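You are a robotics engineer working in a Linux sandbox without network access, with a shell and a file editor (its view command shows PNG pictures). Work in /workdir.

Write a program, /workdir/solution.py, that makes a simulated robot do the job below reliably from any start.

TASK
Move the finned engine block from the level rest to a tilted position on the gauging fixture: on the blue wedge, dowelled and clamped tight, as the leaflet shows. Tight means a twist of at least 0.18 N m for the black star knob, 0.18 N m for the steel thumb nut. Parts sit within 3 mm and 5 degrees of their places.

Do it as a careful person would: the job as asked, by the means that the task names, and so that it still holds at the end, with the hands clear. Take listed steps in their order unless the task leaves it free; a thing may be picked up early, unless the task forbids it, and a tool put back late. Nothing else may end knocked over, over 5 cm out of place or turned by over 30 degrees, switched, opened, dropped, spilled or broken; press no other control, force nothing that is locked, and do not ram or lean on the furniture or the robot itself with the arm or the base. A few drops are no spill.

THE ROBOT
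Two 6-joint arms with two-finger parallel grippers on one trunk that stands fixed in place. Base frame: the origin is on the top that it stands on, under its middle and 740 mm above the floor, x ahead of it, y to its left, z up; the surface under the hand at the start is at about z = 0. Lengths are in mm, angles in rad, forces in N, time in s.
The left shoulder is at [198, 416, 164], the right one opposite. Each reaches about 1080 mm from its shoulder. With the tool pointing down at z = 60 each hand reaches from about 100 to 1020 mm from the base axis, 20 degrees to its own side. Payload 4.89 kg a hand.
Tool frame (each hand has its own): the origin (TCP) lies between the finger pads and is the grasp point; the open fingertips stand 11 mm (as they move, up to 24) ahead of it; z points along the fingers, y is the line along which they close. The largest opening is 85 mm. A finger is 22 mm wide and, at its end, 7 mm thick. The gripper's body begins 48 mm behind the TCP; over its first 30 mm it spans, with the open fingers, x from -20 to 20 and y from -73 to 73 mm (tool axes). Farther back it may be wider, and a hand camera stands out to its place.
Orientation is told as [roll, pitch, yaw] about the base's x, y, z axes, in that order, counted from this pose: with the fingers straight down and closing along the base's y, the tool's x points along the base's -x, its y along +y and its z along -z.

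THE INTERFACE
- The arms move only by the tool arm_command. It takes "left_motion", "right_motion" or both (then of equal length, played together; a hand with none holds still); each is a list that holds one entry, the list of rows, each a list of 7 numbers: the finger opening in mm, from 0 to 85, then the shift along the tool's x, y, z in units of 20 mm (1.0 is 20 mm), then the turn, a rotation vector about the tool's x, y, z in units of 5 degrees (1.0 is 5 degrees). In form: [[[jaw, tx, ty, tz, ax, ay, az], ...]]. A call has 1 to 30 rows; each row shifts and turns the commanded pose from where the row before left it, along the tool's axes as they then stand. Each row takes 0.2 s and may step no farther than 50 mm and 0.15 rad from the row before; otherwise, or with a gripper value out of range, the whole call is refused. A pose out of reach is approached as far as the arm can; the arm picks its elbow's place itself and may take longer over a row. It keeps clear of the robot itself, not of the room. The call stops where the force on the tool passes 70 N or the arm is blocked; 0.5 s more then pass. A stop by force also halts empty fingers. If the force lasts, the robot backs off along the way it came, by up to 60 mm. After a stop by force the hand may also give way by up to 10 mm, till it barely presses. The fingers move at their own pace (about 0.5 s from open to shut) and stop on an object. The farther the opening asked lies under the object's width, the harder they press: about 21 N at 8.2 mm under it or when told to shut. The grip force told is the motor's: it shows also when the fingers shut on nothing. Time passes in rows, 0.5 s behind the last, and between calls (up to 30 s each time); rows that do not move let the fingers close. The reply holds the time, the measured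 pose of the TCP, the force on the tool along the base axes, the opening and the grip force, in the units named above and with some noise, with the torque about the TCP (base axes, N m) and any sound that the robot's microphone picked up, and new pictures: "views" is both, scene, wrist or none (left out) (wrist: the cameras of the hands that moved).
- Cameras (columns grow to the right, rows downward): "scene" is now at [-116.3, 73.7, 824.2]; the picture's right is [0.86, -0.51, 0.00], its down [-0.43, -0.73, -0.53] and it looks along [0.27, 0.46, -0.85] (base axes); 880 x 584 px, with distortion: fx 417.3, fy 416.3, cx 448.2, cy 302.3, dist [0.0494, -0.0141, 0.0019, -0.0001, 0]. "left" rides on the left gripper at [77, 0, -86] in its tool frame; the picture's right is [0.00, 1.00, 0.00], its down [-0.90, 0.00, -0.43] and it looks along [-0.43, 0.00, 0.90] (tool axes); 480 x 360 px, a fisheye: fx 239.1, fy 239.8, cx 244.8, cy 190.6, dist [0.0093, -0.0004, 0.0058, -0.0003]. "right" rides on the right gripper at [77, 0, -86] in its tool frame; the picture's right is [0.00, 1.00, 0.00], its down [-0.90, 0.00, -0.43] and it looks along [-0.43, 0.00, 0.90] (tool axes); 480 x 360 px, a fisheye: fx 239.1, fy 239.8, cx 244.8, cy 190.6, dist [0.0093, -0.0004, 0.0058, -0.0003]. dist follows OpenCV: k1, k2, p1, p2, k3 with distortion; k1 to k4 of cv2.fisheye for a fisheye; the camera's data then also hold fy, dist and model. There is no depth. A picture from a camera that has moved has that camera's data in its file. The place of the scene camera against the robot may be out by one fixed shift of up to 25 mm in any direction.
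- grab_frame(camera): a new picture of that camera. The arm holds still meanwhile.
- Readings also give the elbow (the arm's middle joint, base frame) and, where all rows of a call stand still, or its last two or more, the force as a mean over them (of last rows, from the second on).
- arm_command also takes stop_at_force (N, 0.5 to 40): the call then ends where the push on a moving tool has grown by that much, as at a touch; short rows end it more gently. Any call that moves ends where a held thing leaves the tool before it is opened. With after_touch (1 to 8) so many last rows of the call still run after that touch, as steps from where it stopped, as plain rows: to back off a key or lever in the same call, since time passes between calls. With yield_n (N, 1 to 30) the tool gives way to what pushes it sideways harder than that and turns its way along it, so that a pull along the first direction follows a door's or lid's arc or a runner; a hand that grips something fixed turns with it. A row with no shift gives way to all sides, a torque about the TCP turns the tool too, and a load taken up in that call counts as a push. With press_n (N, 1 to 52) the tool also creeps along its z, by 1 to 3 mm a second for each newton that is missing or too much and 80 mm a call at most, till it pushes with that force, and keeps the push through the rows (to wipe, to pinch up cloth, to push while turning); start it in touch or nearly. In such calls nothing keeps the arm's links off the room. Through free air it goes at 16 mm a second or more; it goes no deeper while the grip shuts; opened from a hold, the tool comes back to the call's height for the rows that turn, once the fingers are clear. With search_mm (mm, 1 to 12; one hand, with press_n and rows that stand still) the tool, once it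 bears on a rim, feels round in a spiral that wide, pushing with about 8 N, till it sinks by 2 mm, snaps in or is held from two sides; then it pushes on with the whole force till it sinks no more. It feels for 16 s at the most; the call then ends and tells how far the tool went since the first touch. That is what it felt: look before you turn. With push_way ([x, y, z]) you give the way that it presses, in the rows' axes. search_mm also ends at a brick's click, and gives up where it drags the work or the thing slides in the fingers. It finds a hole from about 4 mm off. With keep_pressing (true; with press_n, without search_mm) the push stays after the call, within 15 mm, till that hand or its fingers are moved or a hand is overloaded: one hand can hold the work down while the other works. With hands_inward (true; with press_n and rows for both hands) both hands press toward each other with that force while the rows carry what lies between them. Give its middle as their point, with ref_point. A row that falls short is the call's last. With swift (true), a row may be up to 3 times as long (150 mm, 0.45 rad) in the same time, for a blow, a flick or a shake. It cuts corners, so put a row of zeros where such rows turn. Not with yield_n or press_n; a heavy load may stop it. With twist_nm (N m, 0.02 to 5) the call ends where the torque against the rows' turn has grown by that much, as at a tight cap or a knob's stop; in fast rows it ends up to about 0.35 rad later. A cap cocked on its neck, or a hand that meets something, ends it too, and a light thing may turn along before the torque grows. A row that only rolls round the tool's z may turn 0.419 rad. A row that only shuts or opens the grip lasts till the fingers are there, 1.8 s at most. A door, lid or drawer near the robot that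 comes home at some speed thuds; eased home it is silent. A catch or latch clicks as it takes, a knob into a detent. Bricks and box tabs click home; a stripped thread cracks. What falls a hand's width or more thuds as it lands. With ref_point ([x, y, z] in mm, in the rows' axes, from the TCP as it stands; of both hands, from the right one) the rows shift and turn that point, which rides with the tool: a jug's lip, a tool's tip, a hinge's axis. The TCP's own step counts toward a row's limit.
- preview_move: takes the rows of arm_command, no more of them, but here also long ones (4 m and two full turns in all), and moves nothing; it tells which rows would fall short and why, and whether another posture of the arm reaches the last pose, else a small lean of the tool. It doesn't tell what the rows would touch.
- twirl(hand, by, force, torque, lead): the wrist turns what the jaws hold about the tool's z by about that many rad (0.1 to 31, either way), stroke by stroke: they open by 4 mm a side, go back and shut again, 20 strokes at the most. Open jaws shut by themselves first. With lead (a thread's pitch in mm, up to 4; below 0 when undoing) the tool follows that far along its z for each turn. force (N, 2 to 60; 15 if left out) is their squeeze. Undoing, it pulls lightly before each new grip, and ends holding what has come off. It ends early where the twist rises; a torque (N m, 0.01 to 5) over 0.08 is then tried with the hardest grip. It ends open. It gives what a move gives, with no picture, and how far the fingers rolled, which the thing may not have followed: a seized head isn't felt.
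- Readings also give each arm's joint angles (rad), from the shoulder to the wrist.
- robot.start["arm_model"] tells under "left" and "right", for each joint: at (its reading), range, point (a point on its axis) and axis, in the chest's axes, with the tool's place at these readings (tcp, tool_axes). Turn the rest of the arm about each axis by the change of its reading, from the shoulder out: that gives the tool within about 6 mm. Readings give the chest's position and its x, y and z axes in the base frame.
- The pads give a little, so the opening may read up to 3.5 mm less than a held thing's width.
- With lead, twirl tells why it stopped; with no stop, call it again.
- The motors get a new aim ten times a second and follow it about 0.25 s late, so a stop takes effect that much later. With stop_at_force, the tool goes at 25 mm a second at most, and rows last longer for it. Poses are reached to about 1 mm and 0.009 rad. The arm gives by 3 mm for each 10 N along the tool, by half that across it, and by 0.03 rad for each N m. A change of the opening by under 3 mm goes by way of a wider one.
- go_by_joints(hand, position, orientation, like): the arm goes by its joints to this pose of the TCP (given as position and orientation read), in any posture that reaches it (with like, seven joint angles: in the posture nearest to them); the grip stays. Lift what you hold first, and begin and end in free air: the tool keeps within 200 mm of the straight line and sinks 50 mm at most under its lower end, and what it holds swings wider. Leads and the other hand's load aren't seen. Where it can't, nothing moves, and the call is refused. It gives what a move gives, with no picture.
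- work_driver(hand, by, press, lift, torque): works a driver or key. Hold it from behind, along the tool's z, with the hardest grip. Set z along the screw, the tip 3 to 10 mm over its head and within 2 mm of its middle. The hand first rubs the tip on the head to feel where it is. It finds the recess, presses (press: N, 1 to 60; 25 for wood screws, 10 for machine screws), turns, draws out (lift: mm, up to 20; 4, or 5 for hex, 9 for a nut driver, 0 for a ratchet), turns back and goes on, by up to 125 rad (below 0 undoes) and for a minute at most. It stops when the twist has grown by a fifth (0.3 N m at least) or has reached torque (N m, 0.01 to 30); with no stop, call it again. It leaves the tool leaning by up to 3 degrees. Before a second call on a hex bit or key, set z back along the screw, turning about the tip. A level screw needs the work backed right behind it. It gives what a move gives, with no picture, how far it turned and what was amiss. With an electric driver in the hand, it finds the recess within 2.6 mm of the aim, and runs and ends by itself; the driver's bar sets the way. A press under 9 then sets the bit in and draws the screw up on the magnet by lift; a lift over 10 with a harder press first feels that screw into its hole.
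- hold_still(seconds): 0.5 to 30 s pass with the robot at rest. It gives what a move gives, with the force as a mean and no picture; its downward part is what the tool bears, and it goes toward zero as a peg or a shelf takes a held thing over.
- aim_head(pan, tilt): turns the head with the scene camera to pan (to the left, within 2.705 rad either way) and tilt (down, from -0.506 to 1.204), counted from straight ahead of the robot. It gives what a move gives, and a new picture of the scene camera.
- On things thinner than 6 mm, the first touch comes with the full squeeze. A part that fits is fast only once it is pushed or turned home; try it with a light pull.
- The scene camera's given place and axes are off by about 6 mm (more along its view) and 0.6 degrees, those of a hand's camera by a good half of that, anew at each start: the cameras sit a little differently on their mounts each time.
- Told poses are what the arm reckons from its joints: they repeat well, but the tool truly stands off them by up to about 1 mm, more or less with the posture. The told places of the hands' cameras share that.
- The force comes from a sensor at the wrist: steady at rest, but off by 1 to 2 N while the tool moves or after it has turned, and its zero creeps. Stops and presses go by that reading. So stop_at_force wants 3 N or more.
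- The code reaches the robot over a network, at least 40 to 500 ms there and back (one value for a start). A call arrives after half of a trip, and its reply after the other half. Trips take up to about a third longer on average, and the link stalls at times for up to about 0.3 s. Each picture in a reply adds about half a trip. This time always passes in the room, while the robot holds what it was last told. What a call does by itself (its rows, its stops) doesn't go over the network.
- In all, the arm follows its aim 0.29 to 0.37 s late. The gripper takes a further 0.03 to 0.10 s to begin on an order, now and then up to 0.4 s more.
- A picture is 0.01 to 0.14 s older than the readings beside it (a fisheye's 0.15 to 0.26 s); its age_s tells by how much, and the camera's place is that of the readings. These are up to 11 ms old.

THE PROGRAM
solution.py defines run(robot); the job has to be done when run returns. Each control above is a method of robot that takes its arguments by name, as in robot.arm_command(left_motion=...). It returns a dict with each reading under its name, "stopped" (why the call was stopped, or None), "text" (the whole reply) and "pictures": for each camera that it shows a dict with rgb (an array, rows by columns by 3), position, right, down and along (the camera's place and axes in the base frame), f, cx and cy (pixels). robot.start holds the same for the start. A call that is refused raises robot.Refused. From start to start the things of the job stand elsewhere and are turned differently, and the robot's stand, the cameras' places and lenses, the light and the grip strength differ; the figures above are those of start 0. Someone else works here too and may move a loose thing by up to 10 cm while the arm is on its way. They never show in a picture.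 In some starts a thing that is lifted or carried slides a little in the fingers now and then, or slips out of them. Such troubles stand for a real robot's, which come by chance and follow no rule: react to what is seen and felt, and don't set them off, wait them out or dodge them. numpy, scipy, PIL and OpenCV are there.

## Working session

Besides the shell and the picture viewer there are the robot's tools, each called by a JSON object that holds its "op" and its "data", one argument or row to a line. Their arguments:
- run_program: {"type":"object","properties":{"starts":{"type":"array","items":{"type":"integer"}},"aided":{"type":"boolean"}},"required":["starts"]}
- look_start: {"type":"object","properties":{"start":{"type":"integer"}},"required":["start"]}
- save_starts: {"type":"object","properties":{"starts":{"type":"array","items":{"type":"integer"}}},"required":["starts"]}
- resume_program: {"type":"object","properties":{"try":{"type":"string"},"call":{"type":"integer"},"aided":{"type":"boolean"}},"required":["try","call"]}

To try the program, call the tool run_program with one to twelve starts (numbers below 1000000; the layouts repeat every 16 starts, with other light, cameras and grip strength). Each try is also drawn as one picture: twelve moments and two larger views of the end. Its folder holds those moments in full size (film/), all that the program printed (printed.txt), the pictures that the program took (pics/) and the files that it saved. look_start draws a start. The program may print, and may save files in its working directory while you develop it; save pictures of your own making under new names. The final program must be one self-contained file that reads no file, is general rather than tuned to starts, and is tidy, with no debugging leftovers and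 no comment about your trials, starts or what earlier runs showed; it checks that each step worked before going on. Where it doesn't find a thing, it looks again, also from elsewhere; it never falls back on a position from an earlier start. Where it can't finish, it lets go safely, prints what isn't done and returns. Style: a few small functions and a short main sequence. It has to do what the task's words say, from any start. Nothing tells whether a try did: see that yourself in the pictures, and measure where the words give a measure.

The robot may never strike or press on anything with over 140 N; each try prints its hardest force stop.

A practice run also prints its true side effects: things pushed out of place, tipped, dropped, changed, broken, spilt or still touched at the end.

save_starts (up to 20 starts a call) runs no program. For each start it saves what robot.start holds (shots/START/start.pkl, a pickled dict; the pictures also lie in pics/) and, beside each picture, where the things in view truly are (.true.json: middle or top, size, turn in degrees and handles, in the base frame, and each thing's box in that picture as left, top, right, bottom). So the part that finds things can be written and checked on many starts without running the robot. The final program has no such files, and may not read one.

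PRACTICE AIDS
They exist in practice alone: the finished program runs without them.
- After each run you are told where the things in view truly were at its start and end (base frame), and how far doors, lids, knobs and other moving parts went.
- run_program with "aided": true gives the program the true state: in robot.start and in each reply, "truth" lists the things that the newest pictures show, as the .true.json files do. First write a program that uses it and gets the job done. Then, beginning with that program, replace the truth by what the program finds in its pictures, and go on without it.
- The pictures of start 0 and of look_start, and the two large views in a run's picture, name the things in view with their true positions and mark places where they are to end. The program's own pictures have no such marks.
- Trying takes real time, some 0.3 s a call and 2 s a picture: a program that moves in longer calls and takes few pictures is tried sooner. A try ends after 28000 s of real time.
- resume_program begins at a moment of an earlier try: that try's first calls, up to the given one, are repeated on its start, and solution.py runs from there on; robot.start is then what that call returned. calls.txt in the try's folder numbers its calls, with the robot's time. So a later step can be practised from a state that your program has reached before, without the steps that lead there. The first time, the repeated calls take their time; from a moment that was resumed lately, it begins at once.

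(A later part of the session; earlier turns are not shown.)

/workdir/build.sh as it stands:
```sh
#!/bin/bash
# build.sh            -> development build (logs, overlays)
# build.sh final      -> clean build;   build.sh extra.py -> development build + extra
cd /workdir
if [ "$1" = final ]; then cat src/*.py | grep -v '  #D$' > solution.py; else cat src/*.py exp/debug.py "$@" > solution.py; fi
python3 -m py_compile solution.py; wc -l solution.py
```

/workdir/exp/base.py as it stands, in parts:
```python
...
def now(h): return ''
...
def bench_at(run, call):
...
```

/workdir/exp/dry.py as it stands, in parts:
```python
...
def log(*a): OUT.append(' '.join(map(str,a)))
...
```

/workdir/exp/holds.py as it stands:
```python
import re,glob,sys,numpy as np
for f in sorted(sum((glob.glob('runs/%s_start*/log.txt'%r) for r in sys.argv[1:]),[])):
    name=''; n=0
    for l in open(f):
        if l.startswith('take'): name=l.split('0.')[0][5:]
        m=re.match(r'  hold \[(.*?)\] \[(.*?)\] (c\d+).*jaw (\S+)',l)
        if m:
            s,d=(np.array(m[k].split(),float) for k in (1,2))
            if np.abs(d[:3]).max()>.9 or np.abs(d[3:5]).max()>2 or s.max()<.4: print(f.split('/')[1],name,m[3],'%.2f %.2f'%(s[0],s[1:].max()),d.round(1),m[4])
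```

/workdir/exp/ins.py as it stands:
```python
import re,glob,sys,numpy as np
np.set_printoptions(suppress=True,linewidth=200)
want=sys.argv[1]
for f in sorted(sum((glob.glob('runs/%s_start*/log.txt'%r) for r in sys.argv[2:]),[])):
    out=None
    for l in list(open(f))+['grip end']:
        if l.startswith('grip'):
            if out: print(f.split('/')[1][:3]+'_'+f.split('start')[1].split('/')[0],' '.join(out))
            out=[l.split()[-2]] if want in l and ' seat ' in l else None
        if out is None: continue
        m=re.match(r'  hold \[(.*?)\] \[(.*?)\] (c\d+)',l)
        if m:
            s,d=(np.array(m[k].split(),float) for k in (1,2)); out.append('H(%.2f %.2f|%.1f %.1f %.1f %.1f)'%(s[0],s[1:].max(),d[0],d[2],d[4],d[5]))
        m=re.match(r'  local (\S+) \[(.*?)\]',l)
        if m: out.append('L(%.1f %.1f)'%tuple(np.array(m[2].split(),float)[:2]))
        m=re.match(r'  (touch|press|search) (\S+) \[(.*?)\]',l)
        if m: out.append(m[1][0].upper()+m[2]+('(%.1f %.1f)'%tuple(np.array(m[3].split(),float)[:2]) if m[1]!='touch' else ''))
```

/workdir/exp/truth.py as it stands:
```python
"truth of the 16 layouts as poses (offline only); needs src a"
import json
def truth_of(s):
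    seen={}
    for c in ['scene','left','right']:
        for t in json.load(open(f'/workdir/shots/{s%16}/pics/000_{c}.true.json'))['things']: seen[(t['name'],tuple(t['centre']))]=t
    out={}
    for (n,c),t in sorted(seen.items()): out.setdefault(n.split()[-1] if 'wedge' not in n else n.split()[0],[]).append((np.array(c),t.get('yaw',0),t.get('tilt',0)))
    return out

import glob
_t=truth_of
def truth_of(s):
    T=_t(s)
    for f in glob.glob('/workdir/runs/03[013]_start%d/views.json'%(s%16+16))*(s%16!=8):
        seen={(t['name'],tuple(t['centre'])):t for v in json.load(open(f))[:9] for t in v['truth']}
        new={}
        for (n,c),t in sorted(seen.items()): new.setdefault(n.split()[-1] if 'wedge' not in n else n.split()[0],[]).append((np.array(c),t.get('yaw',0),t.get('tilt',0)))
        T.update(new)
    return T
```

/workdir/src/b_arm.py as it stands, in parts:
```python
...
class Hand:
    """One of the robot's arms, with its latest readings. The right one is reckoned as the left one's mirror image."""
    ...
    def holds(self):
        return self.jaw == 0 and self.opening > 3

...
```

```bash
cd /workdir; cat > exp/drops.py <<'E'


# practice harness: opens the fingers at random moments of a carry
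_watch, _take, _play, _print = watch, take, Hand.play, print
H = dict(left=None, count={}, truth={}, rng=None)
def print(*a):
    if not a[0].startswith('Looking'): _print(*a, 'drops', sum(H['count'].values()))
def watch(robot, bench):
    _watch(robot, bench); H['bench'] = bench
    H['rng'] = np.random.default_rng(int(robot.start['pictures']['scene']['rgb'].sum()) % 100000)
    snap = bench.left.snap
    def snap2():
        r = bench.left.robot.grab_frame(camera='left'); seen = {}
        for t in r.get('truth') or []: seen.setdefault(t['name'].split()[-1] if 'red' not in t['name'] else '', []).append(np.r_[t['centre'], t.get('tilt', 0)].round().tolist())
        H['truth'] = seen
        return r['pictures']['left']
    bench.left.snap = snap2
_show = show
def show(tag, views, kind, pose, **k):
    if tag == 'inspect': log('   truth', H['truth'].get(kind.name.split()[-1]))
    _show(tag, views, kind, pose, **k)
def take(bench, part, *a):
    n = H['count'].get(id(part), 0)
    H['left'] = int(H['rng'].integers(2, 28)) if H['rng'].random() < (0.7, 0.25, 0)[min(n, 2)] else None
    H['part'] = part
    _take(bench, part, *a)
def play(self, poses, jaws=None, start=None, **options):
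    if self.side == 'left' and H['left'] is not None and H['part'].held is not None and not options and len(poses) > 2 and self.holds():
        k = H['left']
        if k < len(poses):
            H['left'] = None; H['count'][id(H['part'])] = H['count'].get(id(H['part']), 0) + 1
            poses = list(poses[:k + 2]); _play(self, poses, [0] * k + [self.opening + 5] * (len(poses) - k))
            _play(self, [self.tcp] * 2); self.stopped = 'the held thing left the tool (harness)'
            log('DROP', H['part'].kind.name, self.tcp[:3, 3].round(), now(self))
            return False
        H['left'] -= len(poses)
    return _play(self, poses, jaws, start, **options)
Hand.play = play
E
./build.sh exp/drops.py; OMP_NUM_THREADS=1 timeout 200 python3 exp/dry.py 4 6 12 | cut -c1-400
```

```text
1737 solution.py
Traceback (most recent call last):
  File "/workdir/exp/dry.py", line 51, in <module>
    try: B.sweep(); work(B); B.park(B.left)
                    ~~~~^^^
  File "/workdir/src/h_main.py", line 72, in work
    if part := in_the_way(bench, loose):
               ~~~~~~~~~~^^^^^^^^^^^^^^
  File "/workdir/src/h_main.py", line 28, in in_the_way
    elif not bench.in_reach(part, [part.pose[:3, 3]])[0]:
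             ~~~~~~~~~~~~~~^^^^^^^^^^^^^^^^^^^^^^^^^^
  File "/workdir/src/f_bench.py", line 36, in in_reach
    return self.left.housing_gap(np.array([frame(*point + 60 * UP) @ DOWN for point in points]), things) > 4
           ~~~~~~~~~~~~~~~~~~~~~^^^^^^^^^^^^^^^^^^^^^^^^^^^^^^^^^^^^^^^^^^^^^^^^^^^^^^^^^^^^^^^^^^^^^^^^
  File "/workdir/src/b_arm.py", line 173, in housing_gap
    gaps = np.minimum.accumulate(room_gap(HOUSING * np.diag(self.flip), things))
                                 ~~~~~~~~^^^^^^^^^^^^^^^^^^^^^^^^^^^^^^^^^^^^^^
  File "/workdir/src/b_arm.py", line 117, in room_gap
    gaps = gaps_at(balls[..., :3].reshape(-1, 3), things).reshape(balls.shape[:2]) - balls[..., 3]
           ~~~~~~~^^^^^^^^^^^^^^^^^^^^^^^^^^^^^^^^^^^^^^^
  File "/workdir/src/b_arm.py", line 112, in gaps_at
    return np.min([shape.distance(put(inv(pose), points), 100) for shape, pose in things], 0)
           ~~~~~~^^^^^^^^^^^^^^^^^^^^^^^^^^^^^^^^^^^^^^^^^^^^^^^^^^^^^^^^^^^^^^^^^^^^^^^^^^^^
    return _wrapreduction(a, np.minimum, 'min', axis, None, out,
                          keepdims=keepdims, initial=initial, where=where)
    return ufunc.reduce(obj, axis, dtype, out, **passkwargs)
           ~~~~~~~~~~~~^^^^^^^^^^^^^^^^^^^^^^^^^^^^^^^^^^^^^
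ValueError: zero-size array to reduction operation minimum which has no identity
```

{"op": "run_program", "data": {
  "starts": [16,17,18,19,20,21,22,24,26,27,28,31],
  "aided": true
}}

```text
start 16: the program crashed; ended at 14 s after 3 calls; force stops 0; side effects: none; picture: runs/041_start16/film.png
truly, at the start (base frame, mm): blue tilt wedge middle [260.0, 187.0, 50.0], turned -90.0 degrees; steel dowel middle [388.0, 710.0, 18.0], turned -152.0 degrees; steel dowel middle [359.0, 919.0, 18.0], turned -111.0 degrees; finned engine block middle [187.0, 635.0, 49.0], turned 42.0 degrees; brass clamp disc middle [176.0, 858.0, 8.0], turned 133.0 degrees; steel thumb nut middle [429.0, 890.0, 9.0], turned 172.0 degrees; black star knob middle [411.0, 653.0, 13.0], turned -5.0 degrees; hinge pin middle [385.0, -63.0, 47.0], turned -90.0 degrees; red tilt wedge middle [365.0, 194.0, 58.0], turned -90.0 degrees; nylon washer middle [320.0, -37.0, 21.0], turned -90.0 degrees; dowel holder middle [330.0, 840.0, 8.0], turned -90.0 degrees; nylon washer middle [320.0, -89.0, 21.0], turned -90.0 degrees; flanged bush middle [255.0, -37.0, 18.0], turned -90.0 degrees; hinge pin middle [385.0, -167.0, 47.0], turned -90.0 degrees; peg board middle [320.0, -115.0, 13.0], turned -90.0 degrees; red locking cap middle [320.0, -141.0, 18.0], turned 0.0 degrees
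truly, at the end (base frame, mm): blue tilt wedge middle [260.0, 187.0, 50.0], turned -90.0 degrees; steel dowel middle [388.0, 710.0, 18.0], turned -152.0 degrees; steel dowel middle [359.0, 919.0, 18.0], turned -111.0 degrees; finned engine block middle [187.0, 635.0, 49.0], turned 42.0 degrees; brass clamp disc middle [176.0, 858.0, 8.0], turned 133.0 degrees; steel thumb nut middle [429.0, 890.0, 9.0], turned 172.0 degrees; black star knob middle [411.0, 653.0, 13.0], turned -5.0 degrees
Traceback (most recent call last):
  File "solution.py", line 1655, in run
    get_ready(bench)
    ~~~~~~~~~^^^^^^^
  File "solution.py", line 1616, in get_ready
    bench.survey()
    ~~~~~~~~~~~~^^
  File "solution.py", line 1146, in survey
    views = self.sweep()
  File "solution.py", line 1057, in sweep
    return self.views_from((shifts @ pose, shifts[:, 0, 3] / 10) for pose in lookouts)
           ~~~~~~~~~~~~~~~^^^^^^^^^^^^^^^^^^^^^^^^^^^^^^^^^^^^^^^^^^^^^^^^^^^^^^^^^^^^
  File "solution.py", line 1034, in views_from
    self.travel(hand, poses[best])
    ~~~~~~~~~~~^^^^^^^^^^^^^^^^^^^
  File "solution.py", line 1012, in travel
    log("  travel", hand.side, None if path is None else len(path), numbers(goal @ DOWN))  #D
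    ~~~^^^^^^^^^^^^^^^^^^^^^^^^^^^^^^^^^^^^^^^^^^^^^^^^^^^^^^^^^^^^^^^^^^^^^^^^^^^^^^^^^^
  File "solution.py", line 1673, in log
    def log(*a): print(*a, file=LOG, flush=True)
                 ~~~~~^^^^^^^^^^^^^^^^^^^^^^^^^^
TypeError: print() got an unexpected keyword argument 'file'

start 17: the program crashed; ended at 14 s after 3 calls; force stops 0; side effects: none; picture: runs/041_start17/film.png
truly, at the start (base frame, mm): blue tilt wedge middle [260.0, 187.0, 50.0], turned -90.0 degrees; steel dowel middle [496.0, 904.0, 18.0], turned 91.0 degrees; steel dowel middle [451.0, 708.0, 18.0], turned 122.0 degrees; finned engine block middle [231.0, 825.0, 28.0], turned 39.0 degrees; brass clamp disc middle [421.0, 641.0, 8.0], turned -38.0 degrees; steel thumb nut middle [256.0, 890.0, 9.0], turned -83.0 degrees; black star knob middle [156.0, 908.0, 13.0], turned 110.0 degrees; hinge pin middle [385.0, -63.0, 47.0], turned -90.0 degrees; dowel holder middle [330.0, 840.0, 8.0], turned -90.0 degrees; nylon washer middle [320.0, -37.0, 21.0], turned -90.0 degrees; red tilt wedge middle [365.0, 194.0, 58.0], turned -90.0 degrees; nylon washer middle [320.0, -89.0, 21.0], turned -90.0 degrees; hinge pin middle [385.0, -167.0, 47.0], turned -90.0 degrees; flanged bush middle [255.0, -37.0, 18.0], turned -90.0 degrees; peg board middle [320.0, -115.0, 13.0], turned -90.0 degrees; red locking cap middle [320.0, -141.0, 18.0], turned 0.0 degrees
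truly, at the end (base frame, mm): blue tilt wedge middle [260.0, 187.0, 50.0], turned -90.0 degrees; steel dowel middle [496.0, 904.0, 18.0], turned 91.0 degrees; finned engine block middle [231.0, 825.0, 28.0], turned 39.0 degrees; brass clamp disc middle [421.0, 641.0, 8.0], turned -38.0 degrees; steel thumb nut middle [256.0, 890.0, 9.0], turned -83.0 degrees; black star knob middle [156.0, 908.0, 13.0], turned 110.0 degrees
Traceback (most recent call last):
  File "solution.py", line 1655, in run
    get_ready(bench)
    ~~~~~~~~~^^^^^^^
  File "solution.py", line 1616, in get_ready
    bench.survey()
    ~~~~~~~~~~~~^^
  File "solution.py", line 1146, in survey
    views = self.sweep()
  File "solution.py", line 1057, in sweep
    return self.views_from((shifts @ pose, shifts[:, 0, 3] / 10) for pose in lookouts)
           ~~~~~~~~~~~~~~~^^^^^^^^^^^^^^^^^^^^^^^^^^^^^^^^^^^^^^^^^^^^^^^^^^^^^^^^^^^^
  File "solution.py", line 1034, in views_from
    self.travel(hand, poses[best])
    ~~~~~~~~~~~^^^^^^^^^^^^^^^^^^^
  File "solution.py", line 1012, in travel
    log("  travel", hand.side, None if path is None else len(path), numbers(goal @ DOWN))  #D
    ~~~^^^^^^^^^^^^^^^^^^^^^^^^^^^^^^^^^^^^^^^^^^^^^^^^^^^^^^^^^^^^^^^^^^^^^^^^^^^^^^^^^^
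  File "solution.py", line 1673, in log
    def log(*a): print(*a, file=LOG, flush=True)
                 ~~~~~^^^^^^^^^^^^^^^^^^^^^^^^^^
TypeError: print() got an unexpected keyword argument 'file'

start 18: the program crashed; ended at 13 s after 3 calls; force stops 0; side effects: none; picture: runs/041_start18/film.png
truly, at the start (base frame, mm): blue tilt wedge middle [260.0, 187.0, 50.0], turned -90.0 degrees; steel dowel middle [163.0, 714.0, 18.0], turned -36.0 degrees; steel dowel middle [195.0, 674.0, 18.0], turned 22.0 degrees; finned engine block middle [384.0, 658.0, 39.0], turned 87.0 degrees; brass clamp disc middle [205.0, 791.0, 8.0], turned 100.0 degrees; steel thumb nut middle [193.0, 894.0, 9.0], turned -135.0 degrees; black star knob middle [504.0, 749.0, 13.0], turned 162.0 degrees; hinge pin middle [385.0, -63.0, 47.0], turned -90.0 degrees; nylon washer middle [320.0, -37.0, 21.0], turned -90.0 degrees; red tilt wedge middle [365.0, 194.0, 58.0], turned -90.0 degrees; nylon washer middle [320.0, -89.0, 21.0], turned -90.0 degrees; dowel holder middle [330.0, 840.0, 8.0], turned -90.0 degrees; flanged bush middle [255.0, -37.0, 18.0], turned -90.0 degrees; hinge pin middle [385.0, -167.0, 47.0], turned -90.0 degrees; flanged bush middle [255.0, -89.0, 18.0], turned -90.0 degrees; peg board middle [320.0, -115.0, 13.0], turned -90.0 degrees
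truly, at the end (base frame, mm): blue tilt wedge middle [260.0, 187.0, 50.0], turned -90.0 degrees; steel dowel middle [163.0, 714.0, 18.0], turned -36.0 degrees; steel dowel middle [195.0, 674.0, 18.0], turned 22.0 degrees; finned engine block middle [384.0, 658.0, 39.0], turned 87.0 degrees; brass clamp disc middle [205.0, 791.0, 8.0], turned 100.0 degrees; steel thumb nut middle [193.0, 894.0, 9.0], turned -135.0 degrees; black star knob middle [504.0, 749.0, 13.0], turned 162.0 degrees
Traceback (most recent call last):
  File "solution.py", line 1655, in run
    get_ready(bench)
    ~~~~~~~~~^^^^^^^
  File "solution.py", line 1616, in get_ready
    bench.survey()
    ~~~~~~~~~~~~^^
  File "solution.py", line 1146, in survey
    views = self.sweep()
  File "solution.py", line 1057, in sweep
    return self.views_from((shifts @ pose, shifts[:, 0, 3] / 10) for pose in lookouts)
           ~~~~~~~~~~~~~~~^^^^^^^^^^^^^^^^^^^^^^^^^^^^^^^^^^^^^^^^^^^^^^^^^^^^^^^^^^^^
  File "solution.py", line 1034, in views_from
    self.travel(hand, poses[best])
    ~~~~~~~~~~~^^^^^^^^^^^^^^^^^^^
  File "solution.py", line 1012, in travel
    log("  travel", hand.side, None if path is None else len(path), numbers(goal @ DOWN))  #D
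    ~~~^^^^^^^^^^^^^^^^^^^^^^^^^^^^^^^^^^^^^^^^^^^^^^^^^^^^^^^^^^^^^^^^^^^^^^^^^^^^^^^^^^
  File "solution.py", line 1673, in log
    def log(*a): print(*a, file=LOG, flush=True)
                 ~~~~~^^^^^^^^^^^^^^^^^^^^^^^^^^
TypeError: print() got an unexpected keyword argument 'file'

start 19: the program crashed; ended at 15 s after 3 calls; force stops 0; side effects: none; picture: runs/041_start19/film.png
truly, at the start (base frame, mm): blue tilt wedge middle [260.0, 187.0, 50.0], turned -90.0 degrees; steel dowel middle [189.0, 632.0, 18.0], turned 123.0 degrees; steel dowel middle [222.0, 800.0, 18.0], turned -53.0 degrees; finned engine block middle [280.0, 692.0, 63.0], turned 142.0 degrees; brass clamp disc middle [403.0, 949.0, 8.0], turned 78.0 degrees; steel thumb nut middle [187.0, 870.0, 9.0], turned 82.0 degrees; black star knob middle [84.0, 720.0, 13.0], turned -105.0 degrees; dowel holder middle [330.0, 840.0, 8.0], turned -90.0 degrees; hinge pin middle [385.0, -63.0, 47.0], turned -90.0 degrees; nylon washer middle [320.0, -37.0, 21.0], turned -90.0 degrees; nylon washer middle [320.0, -89.0, 21.0], turned -90.0 degrees; flanged bush middle [255.0, -37.0, 18.0], turned -90.0 degrees; hinge pin middle [385.0, -167.0, 47.0], turned -90.0 degrees; red locking cap middle [320.0, -141.0, 18.0], turned 0.0 degrees; peg board middle [320.0, -115.0, 13.0], turned -90.0 degrees; flanged bush middle [255.0, -89.0, 18.0], turned -90.0 degrees
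truly, at the end (base frame, mm): blue tilt wedge middle [260.0, 187.0, 50.0], turned -90.0 degrees; steel dowel middle [189.0, 632.0, 18.0], turned 123.0 degrees; steel dowel middle [222.0, 800.0, 18.0], turned -53.0 degrees; finned engine block middle [280.0, 692.0, 63.0], turned 142.0 degrees; brass clamp disc middle [403.0, 949.0, 8.0], turned 78.0 degrees; steel thumb nut middle [187.0, 870.0, 9.0], turned 82.0 degrees; black star knob middle [84.0, 720.0, 13.0], turned -105.0 degrees
Traceback (most recent call last):
  File "solution.py", line 1655, in run
    get_ready(bench)
    ~~~~~~~~~^^^^^^^
  File "solution.py", line 1616, in get_ready
    bench.survey()
    ~~~~~~~~~~~~^^
  File "solution.py", line 1146, in survey
    views = self.sweep()
  File "solution.py", line 1057, in sweep
    return self.views_from((shifts @ pose, shifts[:, 0, 3] / 10) for pose in lookouts)
           ~~~~~~~~~~~~~~~^^^^^^^^^^^^^^^^^^^^^^^^^^^^^^^^^^^^^^^^^^^^^^^^^^^^^^^^^^^^
  File "solution.py", line 1034, in views_from
    self.travel(hand, poses[best])
    ~~~~~~~~~~~^^^^^^^^^^^^^^^^^^^
  File "solution.py", line 1012, in travel
    log("  travel", hand.side, None if path is None else len(path), numbers(goal @ DOWN))  #D
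    ~~~^^^^^^^^^^^^^^^^^^^^^^^^^^^^^^^^^^^^^^^^^^^^^^^^^^^^^^^^^^^^^^^^^^^^^^^^^^^^^^^^^^
  File "solution.py", line 1673, in log
    def log(*a): print(*a, file=LOG, flush=True)
                 ~~~~~^^^^^^^^^^^^^^^^^^^^^^^^^^
TypeError: print() got an unexpected keyword argument 'file'

start 20: the program crashed; ended at 13 s after 3 calls; force stops 0; side effects: none; picture: runs/041_start20/film.png
truly, at the start (base frame, mm): blue tilt wedge middle [260.0, 187.0, 50.0], turned -90.0 degrees; steel dowel middle [167.0, 551.0, 18.0], turned -80.0 degrees; steel dowel middle [96.0, 815.0, 18.0], turned -149.0 degrees; finned engine block middle [261.0, 454.0, 55.0], turned -68.0 degrees; brass clamp disc middle [158.0, 776.0, 8.0], turned -163.0 degrees; steel thumb nut middle [499.0, 737.0, 9.0], turned 52.0 degrees; black star knob middle [170.0, 624.0, 13.0], turned 51.0 degrees; dowel holder middle [330.0, 840.0, 8.0], turned -90.0 degrees; hinge pin middle [385.0, -63.0, 47.0], turned -90.0 degrees; nylon washer middle [320.0, -37.0, 21.0], turned -90.0 degrees; nylon washer middle [320.0, -89.0, 21.0], turned -90.0 degrees; flanged bush middle [255.0, -37.0, 18.0], turned -90.0 degrees; hinge pin middle [385.0, -167.0, 47.0], turned -90.0 degrees; red locking cap middle [320.0, -141.0, 18.0], turned 0.0 degrees; flanged bush middle [255.0, -89.0, 18.0], turned -90.0 degrees; peg board middle [320.0, -115.0, 13.0], turned -90.0 degrees
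truly, at the end (base frame, mm): blue tilt wedge middle [260.0, 187.0, 50.0], turned -90.0 degrees; steel dowel middle [167.0, 551.0, 18.0], turned -80.0 degrees; steel dowel middle [96.0, 815.0, 18.0], turned -149.0 degrees; finned engine block middle [261.0, 454.0, 55.0], turned -68.0 degrees; brass clamp disc middle [158.0, 776.0, 8.0], turned -163.0 degrees; steel thumb nut middle [499.0, 737.0, 9.0], turned 52.0 degrees; black star knob middle [170.0, 624.0, 13.0], turned 51.0 degrees
Traceback (most recent call last):
  File "solution.py", line 1655, in run
    get_ready(bench)
    ~~~~~~~~~^^^^^^^
  File "solution.py", line 1616, in get_ready
    bench.survey()
    ~~~~~~~~~~~~^^
  File "solution.py", line 1146, in survey
    views = self.sweep()
  File "solution.py", line 1057, in sweep
    return self.views_from((shifts @ pose, shifts[:, 0, 3] / 10) for pose in lookouts)
           ~~~~~~~~~~~~~~~^^^^^^^^^^^^^^^^^^^^^^^^^^^^^^^^^^^^^^^^^^^^^^^^^^^^^^^^^^^^
  File "solution.py", line 1034, in views_from
    self.travel(hand, poses[best])
    ~~~~~~~~~~~^^^^^^^^^^^^^^^^^^^
  File "solution.py", line 1012, in travel
    log("  travel", hand.side, None if path is None else len(path), numbers(goal @ DOWN))  #D
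    ~~~^^^^^^^^^^^^^^^^^^^^^^^^^^^^^^^^^^^^^^^^^^^^^^^^^^^^^^^^^^^^^^^^^^^^^^^^^^^^^^^^^^
  File "solution.py", line 1673, in log
    def log(*a): print(*a, file=LOG, flush=True)
                 ~~~~~^^^^^^^^^^^^^^^^^^^^^^^^^^
TypeError: print() got an unexpected keyword argument 'file'

start 21: the program crashed; ended at 13 s after 3 calls; force stops 0; side effects: none; picture: runs/041_start21/film.png
truly, at the start (base frame, mm): blue tilt wedge middle [260.0, 187.0, 50.0], turned -90.0 degrees; steel dowel middle [399.0, 1041.0, 18.0], turned 149.0 degrees; steel dowel middle [445.0, 631.0, 18.0], turned -90.0 degrees; finned engine block middle [243.0, 480.0, 55.0], turned 60.0 degrees; brass clamp disc middle [99.0, 656.0, 8.0], turned -73.0 degrees; steel thumb nut middle [242.0, 867.0, 9.0], turned -52.0 degrees; black star knob middle [519.0, 921.0, 13.0], turned -7.0 degrees; hinge pin middle [385.0, -63.0, 47.0], turned -90.0 degrees; nylon washer middle [320.0, -37.0, 21.0], turned -90.0 degrees; red tilt wedge middle [365.0, 194.0, 58.0], turned -90.0 degrees; nylon washer middle [320.0, -89.0, 21.0], turned -90.0 degrees; flanged bush middle [255.0, -37.0, 18.0], turned -90.0 degrees; dowel holder middle [330.0, 840.0, 8.0], turned -90.0 degrees; flanged bush middle [255.0, -89.0, 18.0], turned -90.0 degrees; hinge pin middle [385.0, -167.0, 47.0], turned -90.0 degrees; peg board middle [320.0, -115.0, 13.0], turned -90.0 degrees
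truly, at the end (base frame, mm): blue tilt wedge middle [260.0, 187.0, 50.0], turned -90.0 degrees; steel dowel middle [399.0, 1041.0, 18.0], turned 149.0 degrees; steel dowel middle [445.0, 631.0, 18.0], turned -90.0 degrees; finned engine block middle [243.0, 480.0, 55.0], turned 60.0 degrees; brass clamp disc middle [99.0, 656.0, 8.0], turned -73.0 degrees; steel thumb nut middle [242.0, 867.0, 9.0], turned -52.0 degrees; black star knob middle [519.0, 921.0, 13.0], turned -7.0 degrees
Traceback (most recent call last):
  File "solution.py", line 1655, in run
    get_ready(bench)
    ~~~~~~~~~^^^^^^^
  File "solution.py", line 1616, in get_ready
    bench.survey()
    ~~~~~~~~~~~~^^
  File "solution.py", line 1146, in survey
    views = self.sweep()
  File "solution.py", line 1057, in sweep
    return self.views_from((shifts @ pose, shifts[:, 0, 3] / 10) for pose in lookouts)
           ~~~~~~~~~~~~~~~^^^^^^^^^^^^^^^^^^^^^^^^^^^^^^^^^^^^^^^^^^^^^^^^^^^^^^^^^^^^
  File "solution.py", line 1034, in views_from
    self.travel(hand, poses[best])
    ~~~~~~~~~~~^^^^^^^^^^^^^^^^^^^
  File "solution.py", line 1012, in travel
    log("  travel", hand.side, None if path is None else len(path), numbers(goal @ DOWN))  #D
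    ~~~^^^^^^^^^^^^^^^^^^^^^^^^^^^^^^^^^^^^^^^^^^^^^^^^^^^^^^^^^^^^^^^^^^^^^^^^^^^^^^^^^^
  File "solution.py", line 1673, in log
    def log(*a): print(*a, file=LOG, flush=True)
                 ~~~~~^^^^^^^^^^^^^^^^^^^^^^^^^^
TypeError: print() got an unexpected keyword argument 'file'

start 22: the program crashed; ended at 14 s after 3 calls; force stops 0; side effects: none; picture: runs/041_start22/film.png
truly, at the start (base frame, mm): blue tilt wedge middle [210.0, 187.0, 50.0], turned -90.0 degrees; steel dowel middle [226.0, 963.0, 18.0], turned 96.0 degrees; steel dowel middle [389.0, 600.0, 18.0], turned 68.0 degrees; finned engine block middle [441.0, 760.0, 28.0], turned -86.0 degrees; brass clamp disc middle [75.0, 765.0, 8.0], turned -72.0 degrees; steel thumb nut middle [504.0, 825.0, 9.0], turned 38.0 degrees; black star knob middle [301.0, 848.0, 13.0], turned 117.0 degrees; hinge pin middle [335.0, -63.0, 47.0], turned -90.0 degrees; nylon washer middle [270.0, -37.0, 21.0], turned -90.0 degrees; red tilt wedge middle [315.0, 194.0, 58.0], turned -90.0 degrees; nylon washer middle [270.0, -89.0, 21.0], turned -90.0 degrees; hinge pin middle [335.0, -167.0, 47.0], turned -90.0 degrees; flanged bush middle [205.0, -37.0, 18.0], turned -90.0 degrees; peg board middle [270.0, -115.0, 13.0], turned -90.0 degrees; red locking cap middle [270.0, -141.0, 18.0], turned 0.0 degrees; flanged bush middle [205.0, -89.0, 18.0], turned -90.0 degrees
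truly, at the end (base frame, mm): blue tilt wedge middle [210.0, 187.0, 50.0], turned -90.0 degrees; steel dowel middle [226.0, 963.0, 18.0], turned 96.0 degrees; steel dowel middle [389.0, 600.0, 18.0], turned 68.0 degrees; finned engine block middle [441.0, 760.0, 28.0], turned -86.0 degrees; brass clamp disc middle [75.0, 765.0, 8.0], turned -72.0 degrees; steel thumb nut middle [504.0, 825.0, 9.0], turned 38.0 degrees; black star knob middle [301.0, 848.0, 13.0], turned 117.0 degrees
Traceback (most recent call last):
  File "solution.py", line 1655, in run
    get_ready(bench)
    ~~~~~~~~~^^^^^^^
  File "solution.py", line 1616, in get_ready
    bench.survey()
    ~~~~~~~~~~~~^^
  File "solution.py", line 1146, in survey
    views = self.sweep()
  File "solution.py", line 1057, in sweep
    return self.views_from((shifts @ pose, shifts[:, 0, 3] / 10) for pose in lookouts)
           ~~~~~~~~~~~~~~~^^^^^^^^^^^^^^^^^^^^^^^^^^^^^^^^^^^^^^^^^^^^^^^^^^^^^^^^^^^^
  File "solution.py", line 1034, in views_from
    self.travel(hand, poses[best])
    ~~~~~~~~~~~^^^^^^^^^^^^^^^^^^^
  File "solution.py", line 1012, in travel
    log("  travel", hand.side, None if path is None else len(path), numbers(goal @ DOWN))  #D
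    ~~~^^^^^^^^^^^^^^^^^^^^^^^^^^^^^^^^^^^^^^^^^^^^^^^^^^^^^^^^^^^^^^^^^^^^^^^^^^^^^^^^^^
  File "solution.py", line 1673, in log
    def log(*a): print(*a, file=LOG, flush=True)
                 ~~~~~^^^^^^^^^^^^^^^^^^^^^^^^^^
TypeError: print() got an unexpected keyword argument 'file'

start 24: the program crashed; ended at 10 s after 2 calls; force stops 0; side effects: none; picture: runs/041_start24/film.png
truly, at the start (base frame, mm): blue tilt wedge middle [260.0, 187.0, 50.0], turned -90.0 degrees; steel dowel middle [73.0, 735.0, 18.0], turned -146.0 degrees; steel dowel middle [356.0, 622.0, 18.0], turned -174.0 degrees; finned engine block middle [260.0, 488.0, 55.0], turned 0.0 degrees; brass clamp disc middle [403.0, 910.0, 8.0], turned 147.0 degrees; steel thumb nut middle [374.0, 982.0, 9.0], turned 61.0 degrees; black star knob middle [137.0, 773.0, 13.0], turned 111.0 degrees; hinge pin middle [385.0, -63.0, 47.0], turned -90.0 degrees; nylon washer middle [320.0, -37.0, 21.0], turned -90.0 degrees; nylon washer middle [320.0, -89.0, 21.0], turned -90.0 degrees; flanged bush middle [255.0, -37.0, 18.0], turned -90.0 degrees; hinge pin middle [385.0, -167.0, 47.0], turned -90.0 degrees; red tilt wedge middle [365.0, 194.0, 58.0], turned -90.0 degrees; flanged bush middle [255.0, -89.0, 18.0], turned -90.0 degrees; peg board middle [320.0, -115.0, 13.0], turned -90.0 degrees; red locking cap middle [320.0, -141.0, 18.0], turned 0.0 degrees
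truly, at the end (base frame, mm): blue tilt wedge middle [260.0, 187.0, 50.0], turned -90.0 degrees; steel dowel middle [73.0, 735.0, 18.0], turned -146.0 degrees; finned engine block middle [260.0, 488.0, 55.0], turned 0.0 degrees; brass clamp disc middle [403.0, 910.0, 8.0], turned 147.0 degrees; steel thumb nut middle [374.0, 982.0, 9.0], turned 61.0 degrees; black star knob middle [137.0, 773.0, 13.0], turned 111.0 degrees
Traceback (most recent call last):
  File "solution.py", line 1655, in run
    get_ready(bench)
    ~~~~~~~~~^^^^^^^
  File "solution.py", line 1616, in get_ready
    bench.survey()
    ~~~~~~~~~~~~^^
  File "solution.py", line 1146, in survey
    views = self.sweep()
  File "solution.py", line 1057, in sweep
    return self.views_from((shifts @ pose, shifts[:, 0, 3] / 10) for pose in lookouts)
           ~~~~~~~~~~~~~~~^^^^^^^^^^^^^^^^^^^^^^^^^^^^^^^^^^^^^^^^^^^^^^^^^^^^^^^^^^^^
  File "solution.py", line 1034, in views_from
    self.travel(hand, poses[best])
    ~~~~~~~~~~~^^^^^^^^^^^^^^^^^^^
  File "solution.py", line 1012, in travel
    log("  travel", hand.side, None if path is None else len(path), numbers(goal @ DOWN))  #D
    ~~~^^^^^^^^^^^^^^^^^^^^^^^^^^^^^^^^^^^^^^^^^^^^^^^^^^^^^^^^^^^^^^^^^^^^^^^^^^^^^^^^^^
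  File "solution.py", line 1673, in log
    def log(*a): print(*a, file=LOG, flush=True)
                 ~~~~~^^^^^^^^^^^^^^^^^^^^^^^^^^
TypeError: print() got an unexpected keyword argument 'file'

start 26: the program crashed; ended at 14 s after 3 calls; force stops 0; side effects: none; picture: runs/041_start26/film.png
truly, at the start (base frame, mm): blue tilt wedge middle [260.0, 187.0, 50.0], turned -90.0 degrees; steel dowel middle [123.0, 593.0, 18.0], turned -66.0 degrees; steel dowel middle [379.0, 550.0, 6.0], turned 102.0 degrees; finned engine block middle [272.0, 934.0, 39.0], turned 92.0 degrees; brass clamp disc middle [430.0, 608.0, 8.0], turned 159.0 degrees; steel thumb nut middle [102.0, 656.0, 9.0], turned 8.0 degrees; black star knob middle [186.0, 787.0, 13.0], turned 80.0 degrees; hinge pin middle [385.0, -63.0, 47.0], turned -90.0 degrees; dowel holder middle [330.0, 840.0, 8.0], turned -90.0 degrees; nylon washer middle [320.0, -37.0, 21.0], turned -90.0 degrees; hinge pin middle [385.0, -167.0, 47.0], turned -90.0 degrees; nylon washer middle [320.0, -89.0, 21.0], turned -90.0 degrees; red tilt wedge middle [365.0, 194.0, 58.0], turned -90.0 degrees; peg board middle [320.0, -115.0, 13.0], turned -90.0 degrees; red locking cap middle [320.0, -141.0, 18.0], turned 0.0 degrees; flanged bush middle [255.0, -37.0, 18.0], turned -90.0 degrees
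truly, at the end (base frame, mm): blue tilt wedge middle [260.0, 187.0, 50.0], turned -90.0 degrees; steel dowel middle [123.0, 593.0, 18.0], turned -66.0 degrees; steel dowel middle [379.0, 550.0, 6.0], turned 102.0 degrees; finned engine block middle [272.0, 934.0, 39.0], turned 92.0 degrees; brass clamp disc middle [430.0, 608.0, 8.0], turned 159.0 degrees; steel thumb nut middle [102.0, 656.0, 9.0], turned 8.0 degrees; black star knob middle [186.0, 787.0, 13.0], turned 80.0 degrees
Traceback (most recent call last):
  File "solution.py", line 1655, in run
    get_ready(bench)
    ~~~~~~~~~^^^^^^^
  File "solution.py", line 1616, in get_ready
    bench.survey()
    ~~~~~~~~~~~~^^
  File "solution.py", line 1146, in survey
    views = self.sweep()
  File "solution.py", line 1057, in sweep
    return self.views_from((shifts @ pose, shifts[:, 0, 3] / 10) for pose in lookouts)
           ~~~~~~~~~~~~~~~^^^^^^^^^^^^^^^^^^^^^^^^^^^^^^^^^^^^^^^^^^^^^^^^^^^^^^^^^^^^
  File "solution.py", line 1034, in views_from
    self.travel(hand, poses[best])
    ~~~~~~~~~~~^^^^^^^^^^^^^^^^^^^
  File "solution.py", line 1012, in travel
    log("  travel", hand.side, None if path is None else len(path), numbers(goal @ DOWN))  #D
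    ~~~^^^^^^^^^^^^^^^^^^^^^^^^^^^^^^^^^^^^^^^^^^^^^^^^^^^^^^^^^^^^^^^^^^^^^^^^^^^^^^^^^^
  File "solution.py", line 1673, in log
    def log(*a): print(*a, file=LOG, flush=True)
                 ~~~~~^^^^^^^^^^^^^^^^^^^^^^^^^^
TypeError: print() got an unexpected keyword argument 'file'

start 27: the program crashed; ended at 14 s after 3 calls; force stops 0; side effects: none; picture: runs/041_start27/film.png
truly, at the start (base frame, mm): blue tilt wedge middle [260.0, 187.0, 50.0], turned -90.0 degrees; steel dowel middle [248.0, 897.0, 18.0], turned 103.0 degrees; steel dowel middle [397.0, 680.0, 18.0], turned -76.0 degrees; finned engine block middle [383.0, 481.0, 46.0], turned -80.0 degrees; brass clamp disc middle [134.0, 625.0, 8.0], turned -137.0 degrees; steel thumb nut middle [395.0, 609.0, 9.0], turned -148.0 degrees; black star knob middle [314.0, 949.0, 13.0], turned 8.0 degrees; hinge pin middle [385.0, -63.0, 47.0], turned -90.0 degrees; nylon washer middle [320.0, -37.0, 21.0], turned -90.0 degrees; dowel holder middle [330.0, 840.0, 8.0], turned -90.0 degrees; nylon washer middle [320.0, -89.0, 21.0], turned -90.0 degrees; flanged bush middle [255.0, -37.0, 18.0], turned -90.0 degrees; red tilt wedge middle [365.0, 194.0, 58.0], turned -90.0 degrees; hinge pin middle [385.0, -167.0, 47.0], turned -90.0 degrees; flanged bush middle [255.0, -89.0, 18.0], turned -90.0 degrees; peg board middle [320.0, -115.0, 13.0], turned -90.0 degrees
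truly, at the end (base frame, mm): blue tilt wedge middle [260.0, 187.0, 50.0], turned -90.0 degrees; steel dowel middle [248.0, 897.0, 18.0], turned 103.0 degrees; steel dowel middle [397.0, 680.0, 18.0], turned -76.0 degrees; finned engine block middle [383.0, 481.0, 46.0], turned -80.0 degrees; brass clamp disc middle [134.0, 625.0, 8.0], turned -137.0 degrees; steel thumb nut middle [395.0, 609.0, 9.0], turned -148.0 degrees; black star knob middle [314.0, 949.0, 13.0], turned 8.0 degrees
Traceback (most recent call last):
  File "solution.py", line 1655, in run
    get_ready(bench)
    ~~~~~~~~~^^^^^^^
  File "solution.py", line 1616, in get_ready
    bench.survey()
    ~~~~~~~~~~~~^^
  File "solution.py", line 1146, in survey
    views = self.sweep()
  File "solution.py", line 1057, in sweep
    return self.views_from((shifts @ pose, shifts[:, 0, 3] / 10) for pose in lookouts)
           ~~~~~~~~~~~~~~~^^^^^^^^^^^^^^^^^^^^^^^^^^^^^^^^^^^^^^^^^^^^^^^^^^^^^^^^^^^^
  File "solution.py", line 1034, in views_from
    self.travel(hand, poses[best])
    ~~~~~~~~~~~^^^^^^^^^^^^^^^^^^^
  File "solution.py", line 1012, in travel
    log("  travel", hand.side, None if path is None else len(path), numbers(goal @ DOWN))  #D
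    ~~~^^^^^^^^^^^^^^^^^^^^^^^^^^^^^^^^^^^^^^^^^^^^^^^^^^^^^^^^^^^^^^^^^^^^^^^^^^^^^^^^^^
  File "solution.py", line 1673, in log
    def log(*a): print(*a, file=LOG, flush=True)
                 ~~~~~^^^^^^^^^^^^^^^^^^^^^^^^^^
TypeError: print() got an unexpected keyword argument 'file'

start 28: the program crashed; ended at 14 s after 3 calls; force stops 0; side effects: none; picture: runs/041_start28/film.png
truly, at the start (base frame, mm): blue tilt wedge middle [260.0, 187.0, 50.0], turned -90.0 degrees; steel dowel middle [143.0, 648.0, 18.0], turned -68.0 degrees; steel dowel middle [336.0, 928.0, 18.0], turned 142.0 degrees; finned engine block middle [419.0, 679.0, 28.0], turned -79.0 degrees; brass clamp disc middle [402.0, 916.0, 8.0], turned -147.0 degrees; steel thumb nut middle [121.0, 596.0, 9.0], turned 114.0 degrees; black star knob middle [436.0, 809.0, 13.0], turned -120.0 degrees; dowel holder middle [330.0, 840.0, 8.0], turned -90.0 degrees; hinge pin middle [385.0, -63.0, 47.0], turned -90.0 degrees; nylon washer middle [320.0, -37.0, 21.0], turned -90.0 degrees; red tilt wedge middle [365.0, 194.0, 58.0], turned -90.0 degrees; nylon washer middle [320.0, -89.0, 21.0], turned -90.0 degrees; flanged bush middle [255.0, -37.0, 18.0], turned -90.0 degrees; flanged bush middle [255.0, -89.0, 18.0], turned -90.0 degrees; hinge pin middle [385.0, -167.0, 47.0], turned -90.0 degrees; peg board middle [320.0, -115.0, 13.0], turned -90.0 degrees
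truly, at the end (base frame, mm): blue tilt wedge middle [260.0, 187.0, 50.0], turned -90.0 degrees; steel dowel middle [143.0, 648.0, 18.0], turned -68.0 degrees; steel dowel middle [336.0, 928.0, 18.0], turned 142.0 degrees; finned engine block middle [419.0, 679.0, 28.0], turned -79.0 degrees; brass clamp disc middle [402.0, 916.0, 8.0], turned -147.0 degrees; steel thumb nut middle [121.0, 596.0, 9.0], turned 114.0 degrees; black star knob middle [436.0, 809.0, 13.0], turned -120.0 degrees
Traceback (most recent call last):
  File "solution.py", line 1655, in run
    get_ready(bench)
    ~~~~~~~~~^^^^^^^
  File "solution.py", line 1616, in get_ready
    bench.survey()
    ~~~~~~~~~~~~^^
  File "solution.py", line 1146, in survey
    views = self.sweep()
  File "solution.py", line 1057, in sweep
    return self.views_from((shifts @ pose, shifts[:, 0, 3] / 10) for pose in lookouts)
           ~~~~~~~~~~~~~~~^^^^^^^^^^^^^^^^^^^^^^^^^^^^^^^^^^^^^^^^^^^^^^^^^^^^^^^^^^^^
  File "solution.py", line 1034, in views_from
    self.travel(hand, poses[best])
    ~~~~~~~~~~~^^^^^^^^^^^^^^^^^^^
  File "solution.py", line 1012, in travel
    log("  travel", hand.side, None if path is None else len(path), numbers(goal @ DOWN))  #D
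    ~~~^^^^^^^^^^^^^^^^^^^^^^^^^^^^^^^^^^^^^^^^^^^^^^^^^^^^^^^^^^^^^^^^^^^^^^^^^^^^^^^^^^
  File "solution.py", line 1673, in log
    def log(*a): print(*a, file=LOG, flush=True)
                 ~~~~~^^^^^^^^^^^^^^^^^^^^^^^^^^
TypeError: print() got an unexpected keyword argument 'file'

start 31: the program crashed; ended at 8 s after 2 calls; force stops 0; side effects: none; picture: runs/041_start31/film.png
truly, at the start (base frame, mm): blue tilt wedge middle [260.0, -213.0, 50.0], turned -90.0 degrees; steel dowel middle [286.0, 558.0, 18.0], turned 63.0 degrees; steel dowel middle [397.0, 193.0, 18.0], turned 47.0 degrees; finned engine block middle [281.0, 473.0, 49.0], turned -142.0 degrees; brass clamp disc middle [97.0, 244.0, 8.0], turned -161.0 degrees; steel thumb nut middle [427.0, 264.0, 9.0], turned 146.0 degrees; black star knob middle [470.0, 487.0, 13.0], turned 170.0 degrees; dowel holder middle [330.0, 440.0, 8.0], turned -90.0 degrees; leaflet middle [614.0, 139.0, 133.0], turned -90.0 degrees; red tilt wedge middle [365.0, -206.0, 58.0], turned -90.0 degrees
truly, at the end (base frame, mm): blue tilt wedge middle [260.0, -213.0, 50.0], turned -90.0 degrees; steel dowel middle [286.0, 558.0, 18.0], turned 63.0 degrees; steel dowel middle [397.0, 193.0, 18.0], turned 47.0 degrees; finned engine block middle [281.0, 473.0, 49.0], turned -142.0 degrees; brass clamp disc middle [97.0, 244.0, 8.0], turned -161.0 degrees; steel thumb nut middle [427.0, 264.0, 9.0], turned 146.0 degrees; black star knob middle [470.0, 487.0, 13.0], turned 170.0 degrees
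Traceback (most recent call last):
  File "solution.py", line 1655, in run
    get_ready(bench)
    ~~~~~~~~~^^^^^^^
  File "solution.py", line 1616, in get_ready
    bench.survey()
    ~~~~~~~~~~~~^^
  File "solution.py", line 1146, in survey
    views = self.sweep()
  File "solution.py", line 1057, in sweep
    return self.views_from((shifts @ pose, shifts[:, 0, 3] / 10) for pose in lookouts)
           ~~~~~~~~~~~~~~~^^^^^^^^^^^^^^^^^^^^^^^^^^^^^^^^^^^^^^^^^^^^^^^^^^^^^^^^^^^^
  File "solution.py", line 1034, in views_from
    self.travel(hand, poses[best])
    ~~~~~~~~~~~^^^^^^^^^^^^^^^^^^^
  File "solution.py", line 1012, in travel
    log("  travel", hand.side, None if path is None else len(path), numbers(goal @ DOWN))  #D
    ~~~^^^^^^^^^^^^^^^^^^^^^^^^^^^^^^^^^^^^^^^^^^^^^^^^^^^^^^^^^^^^^^^^^^^^^^^^^^^^^^^^^^
  File "solution.py", line 1673, in log
    def log(*a): print(*a, file=LOG, flush=True)
                 ~~~~~^^^^^^^^^^^^^^^^^^^^^^^^^^
TypeError: print() got an unexpected keyword argument 'file'
```

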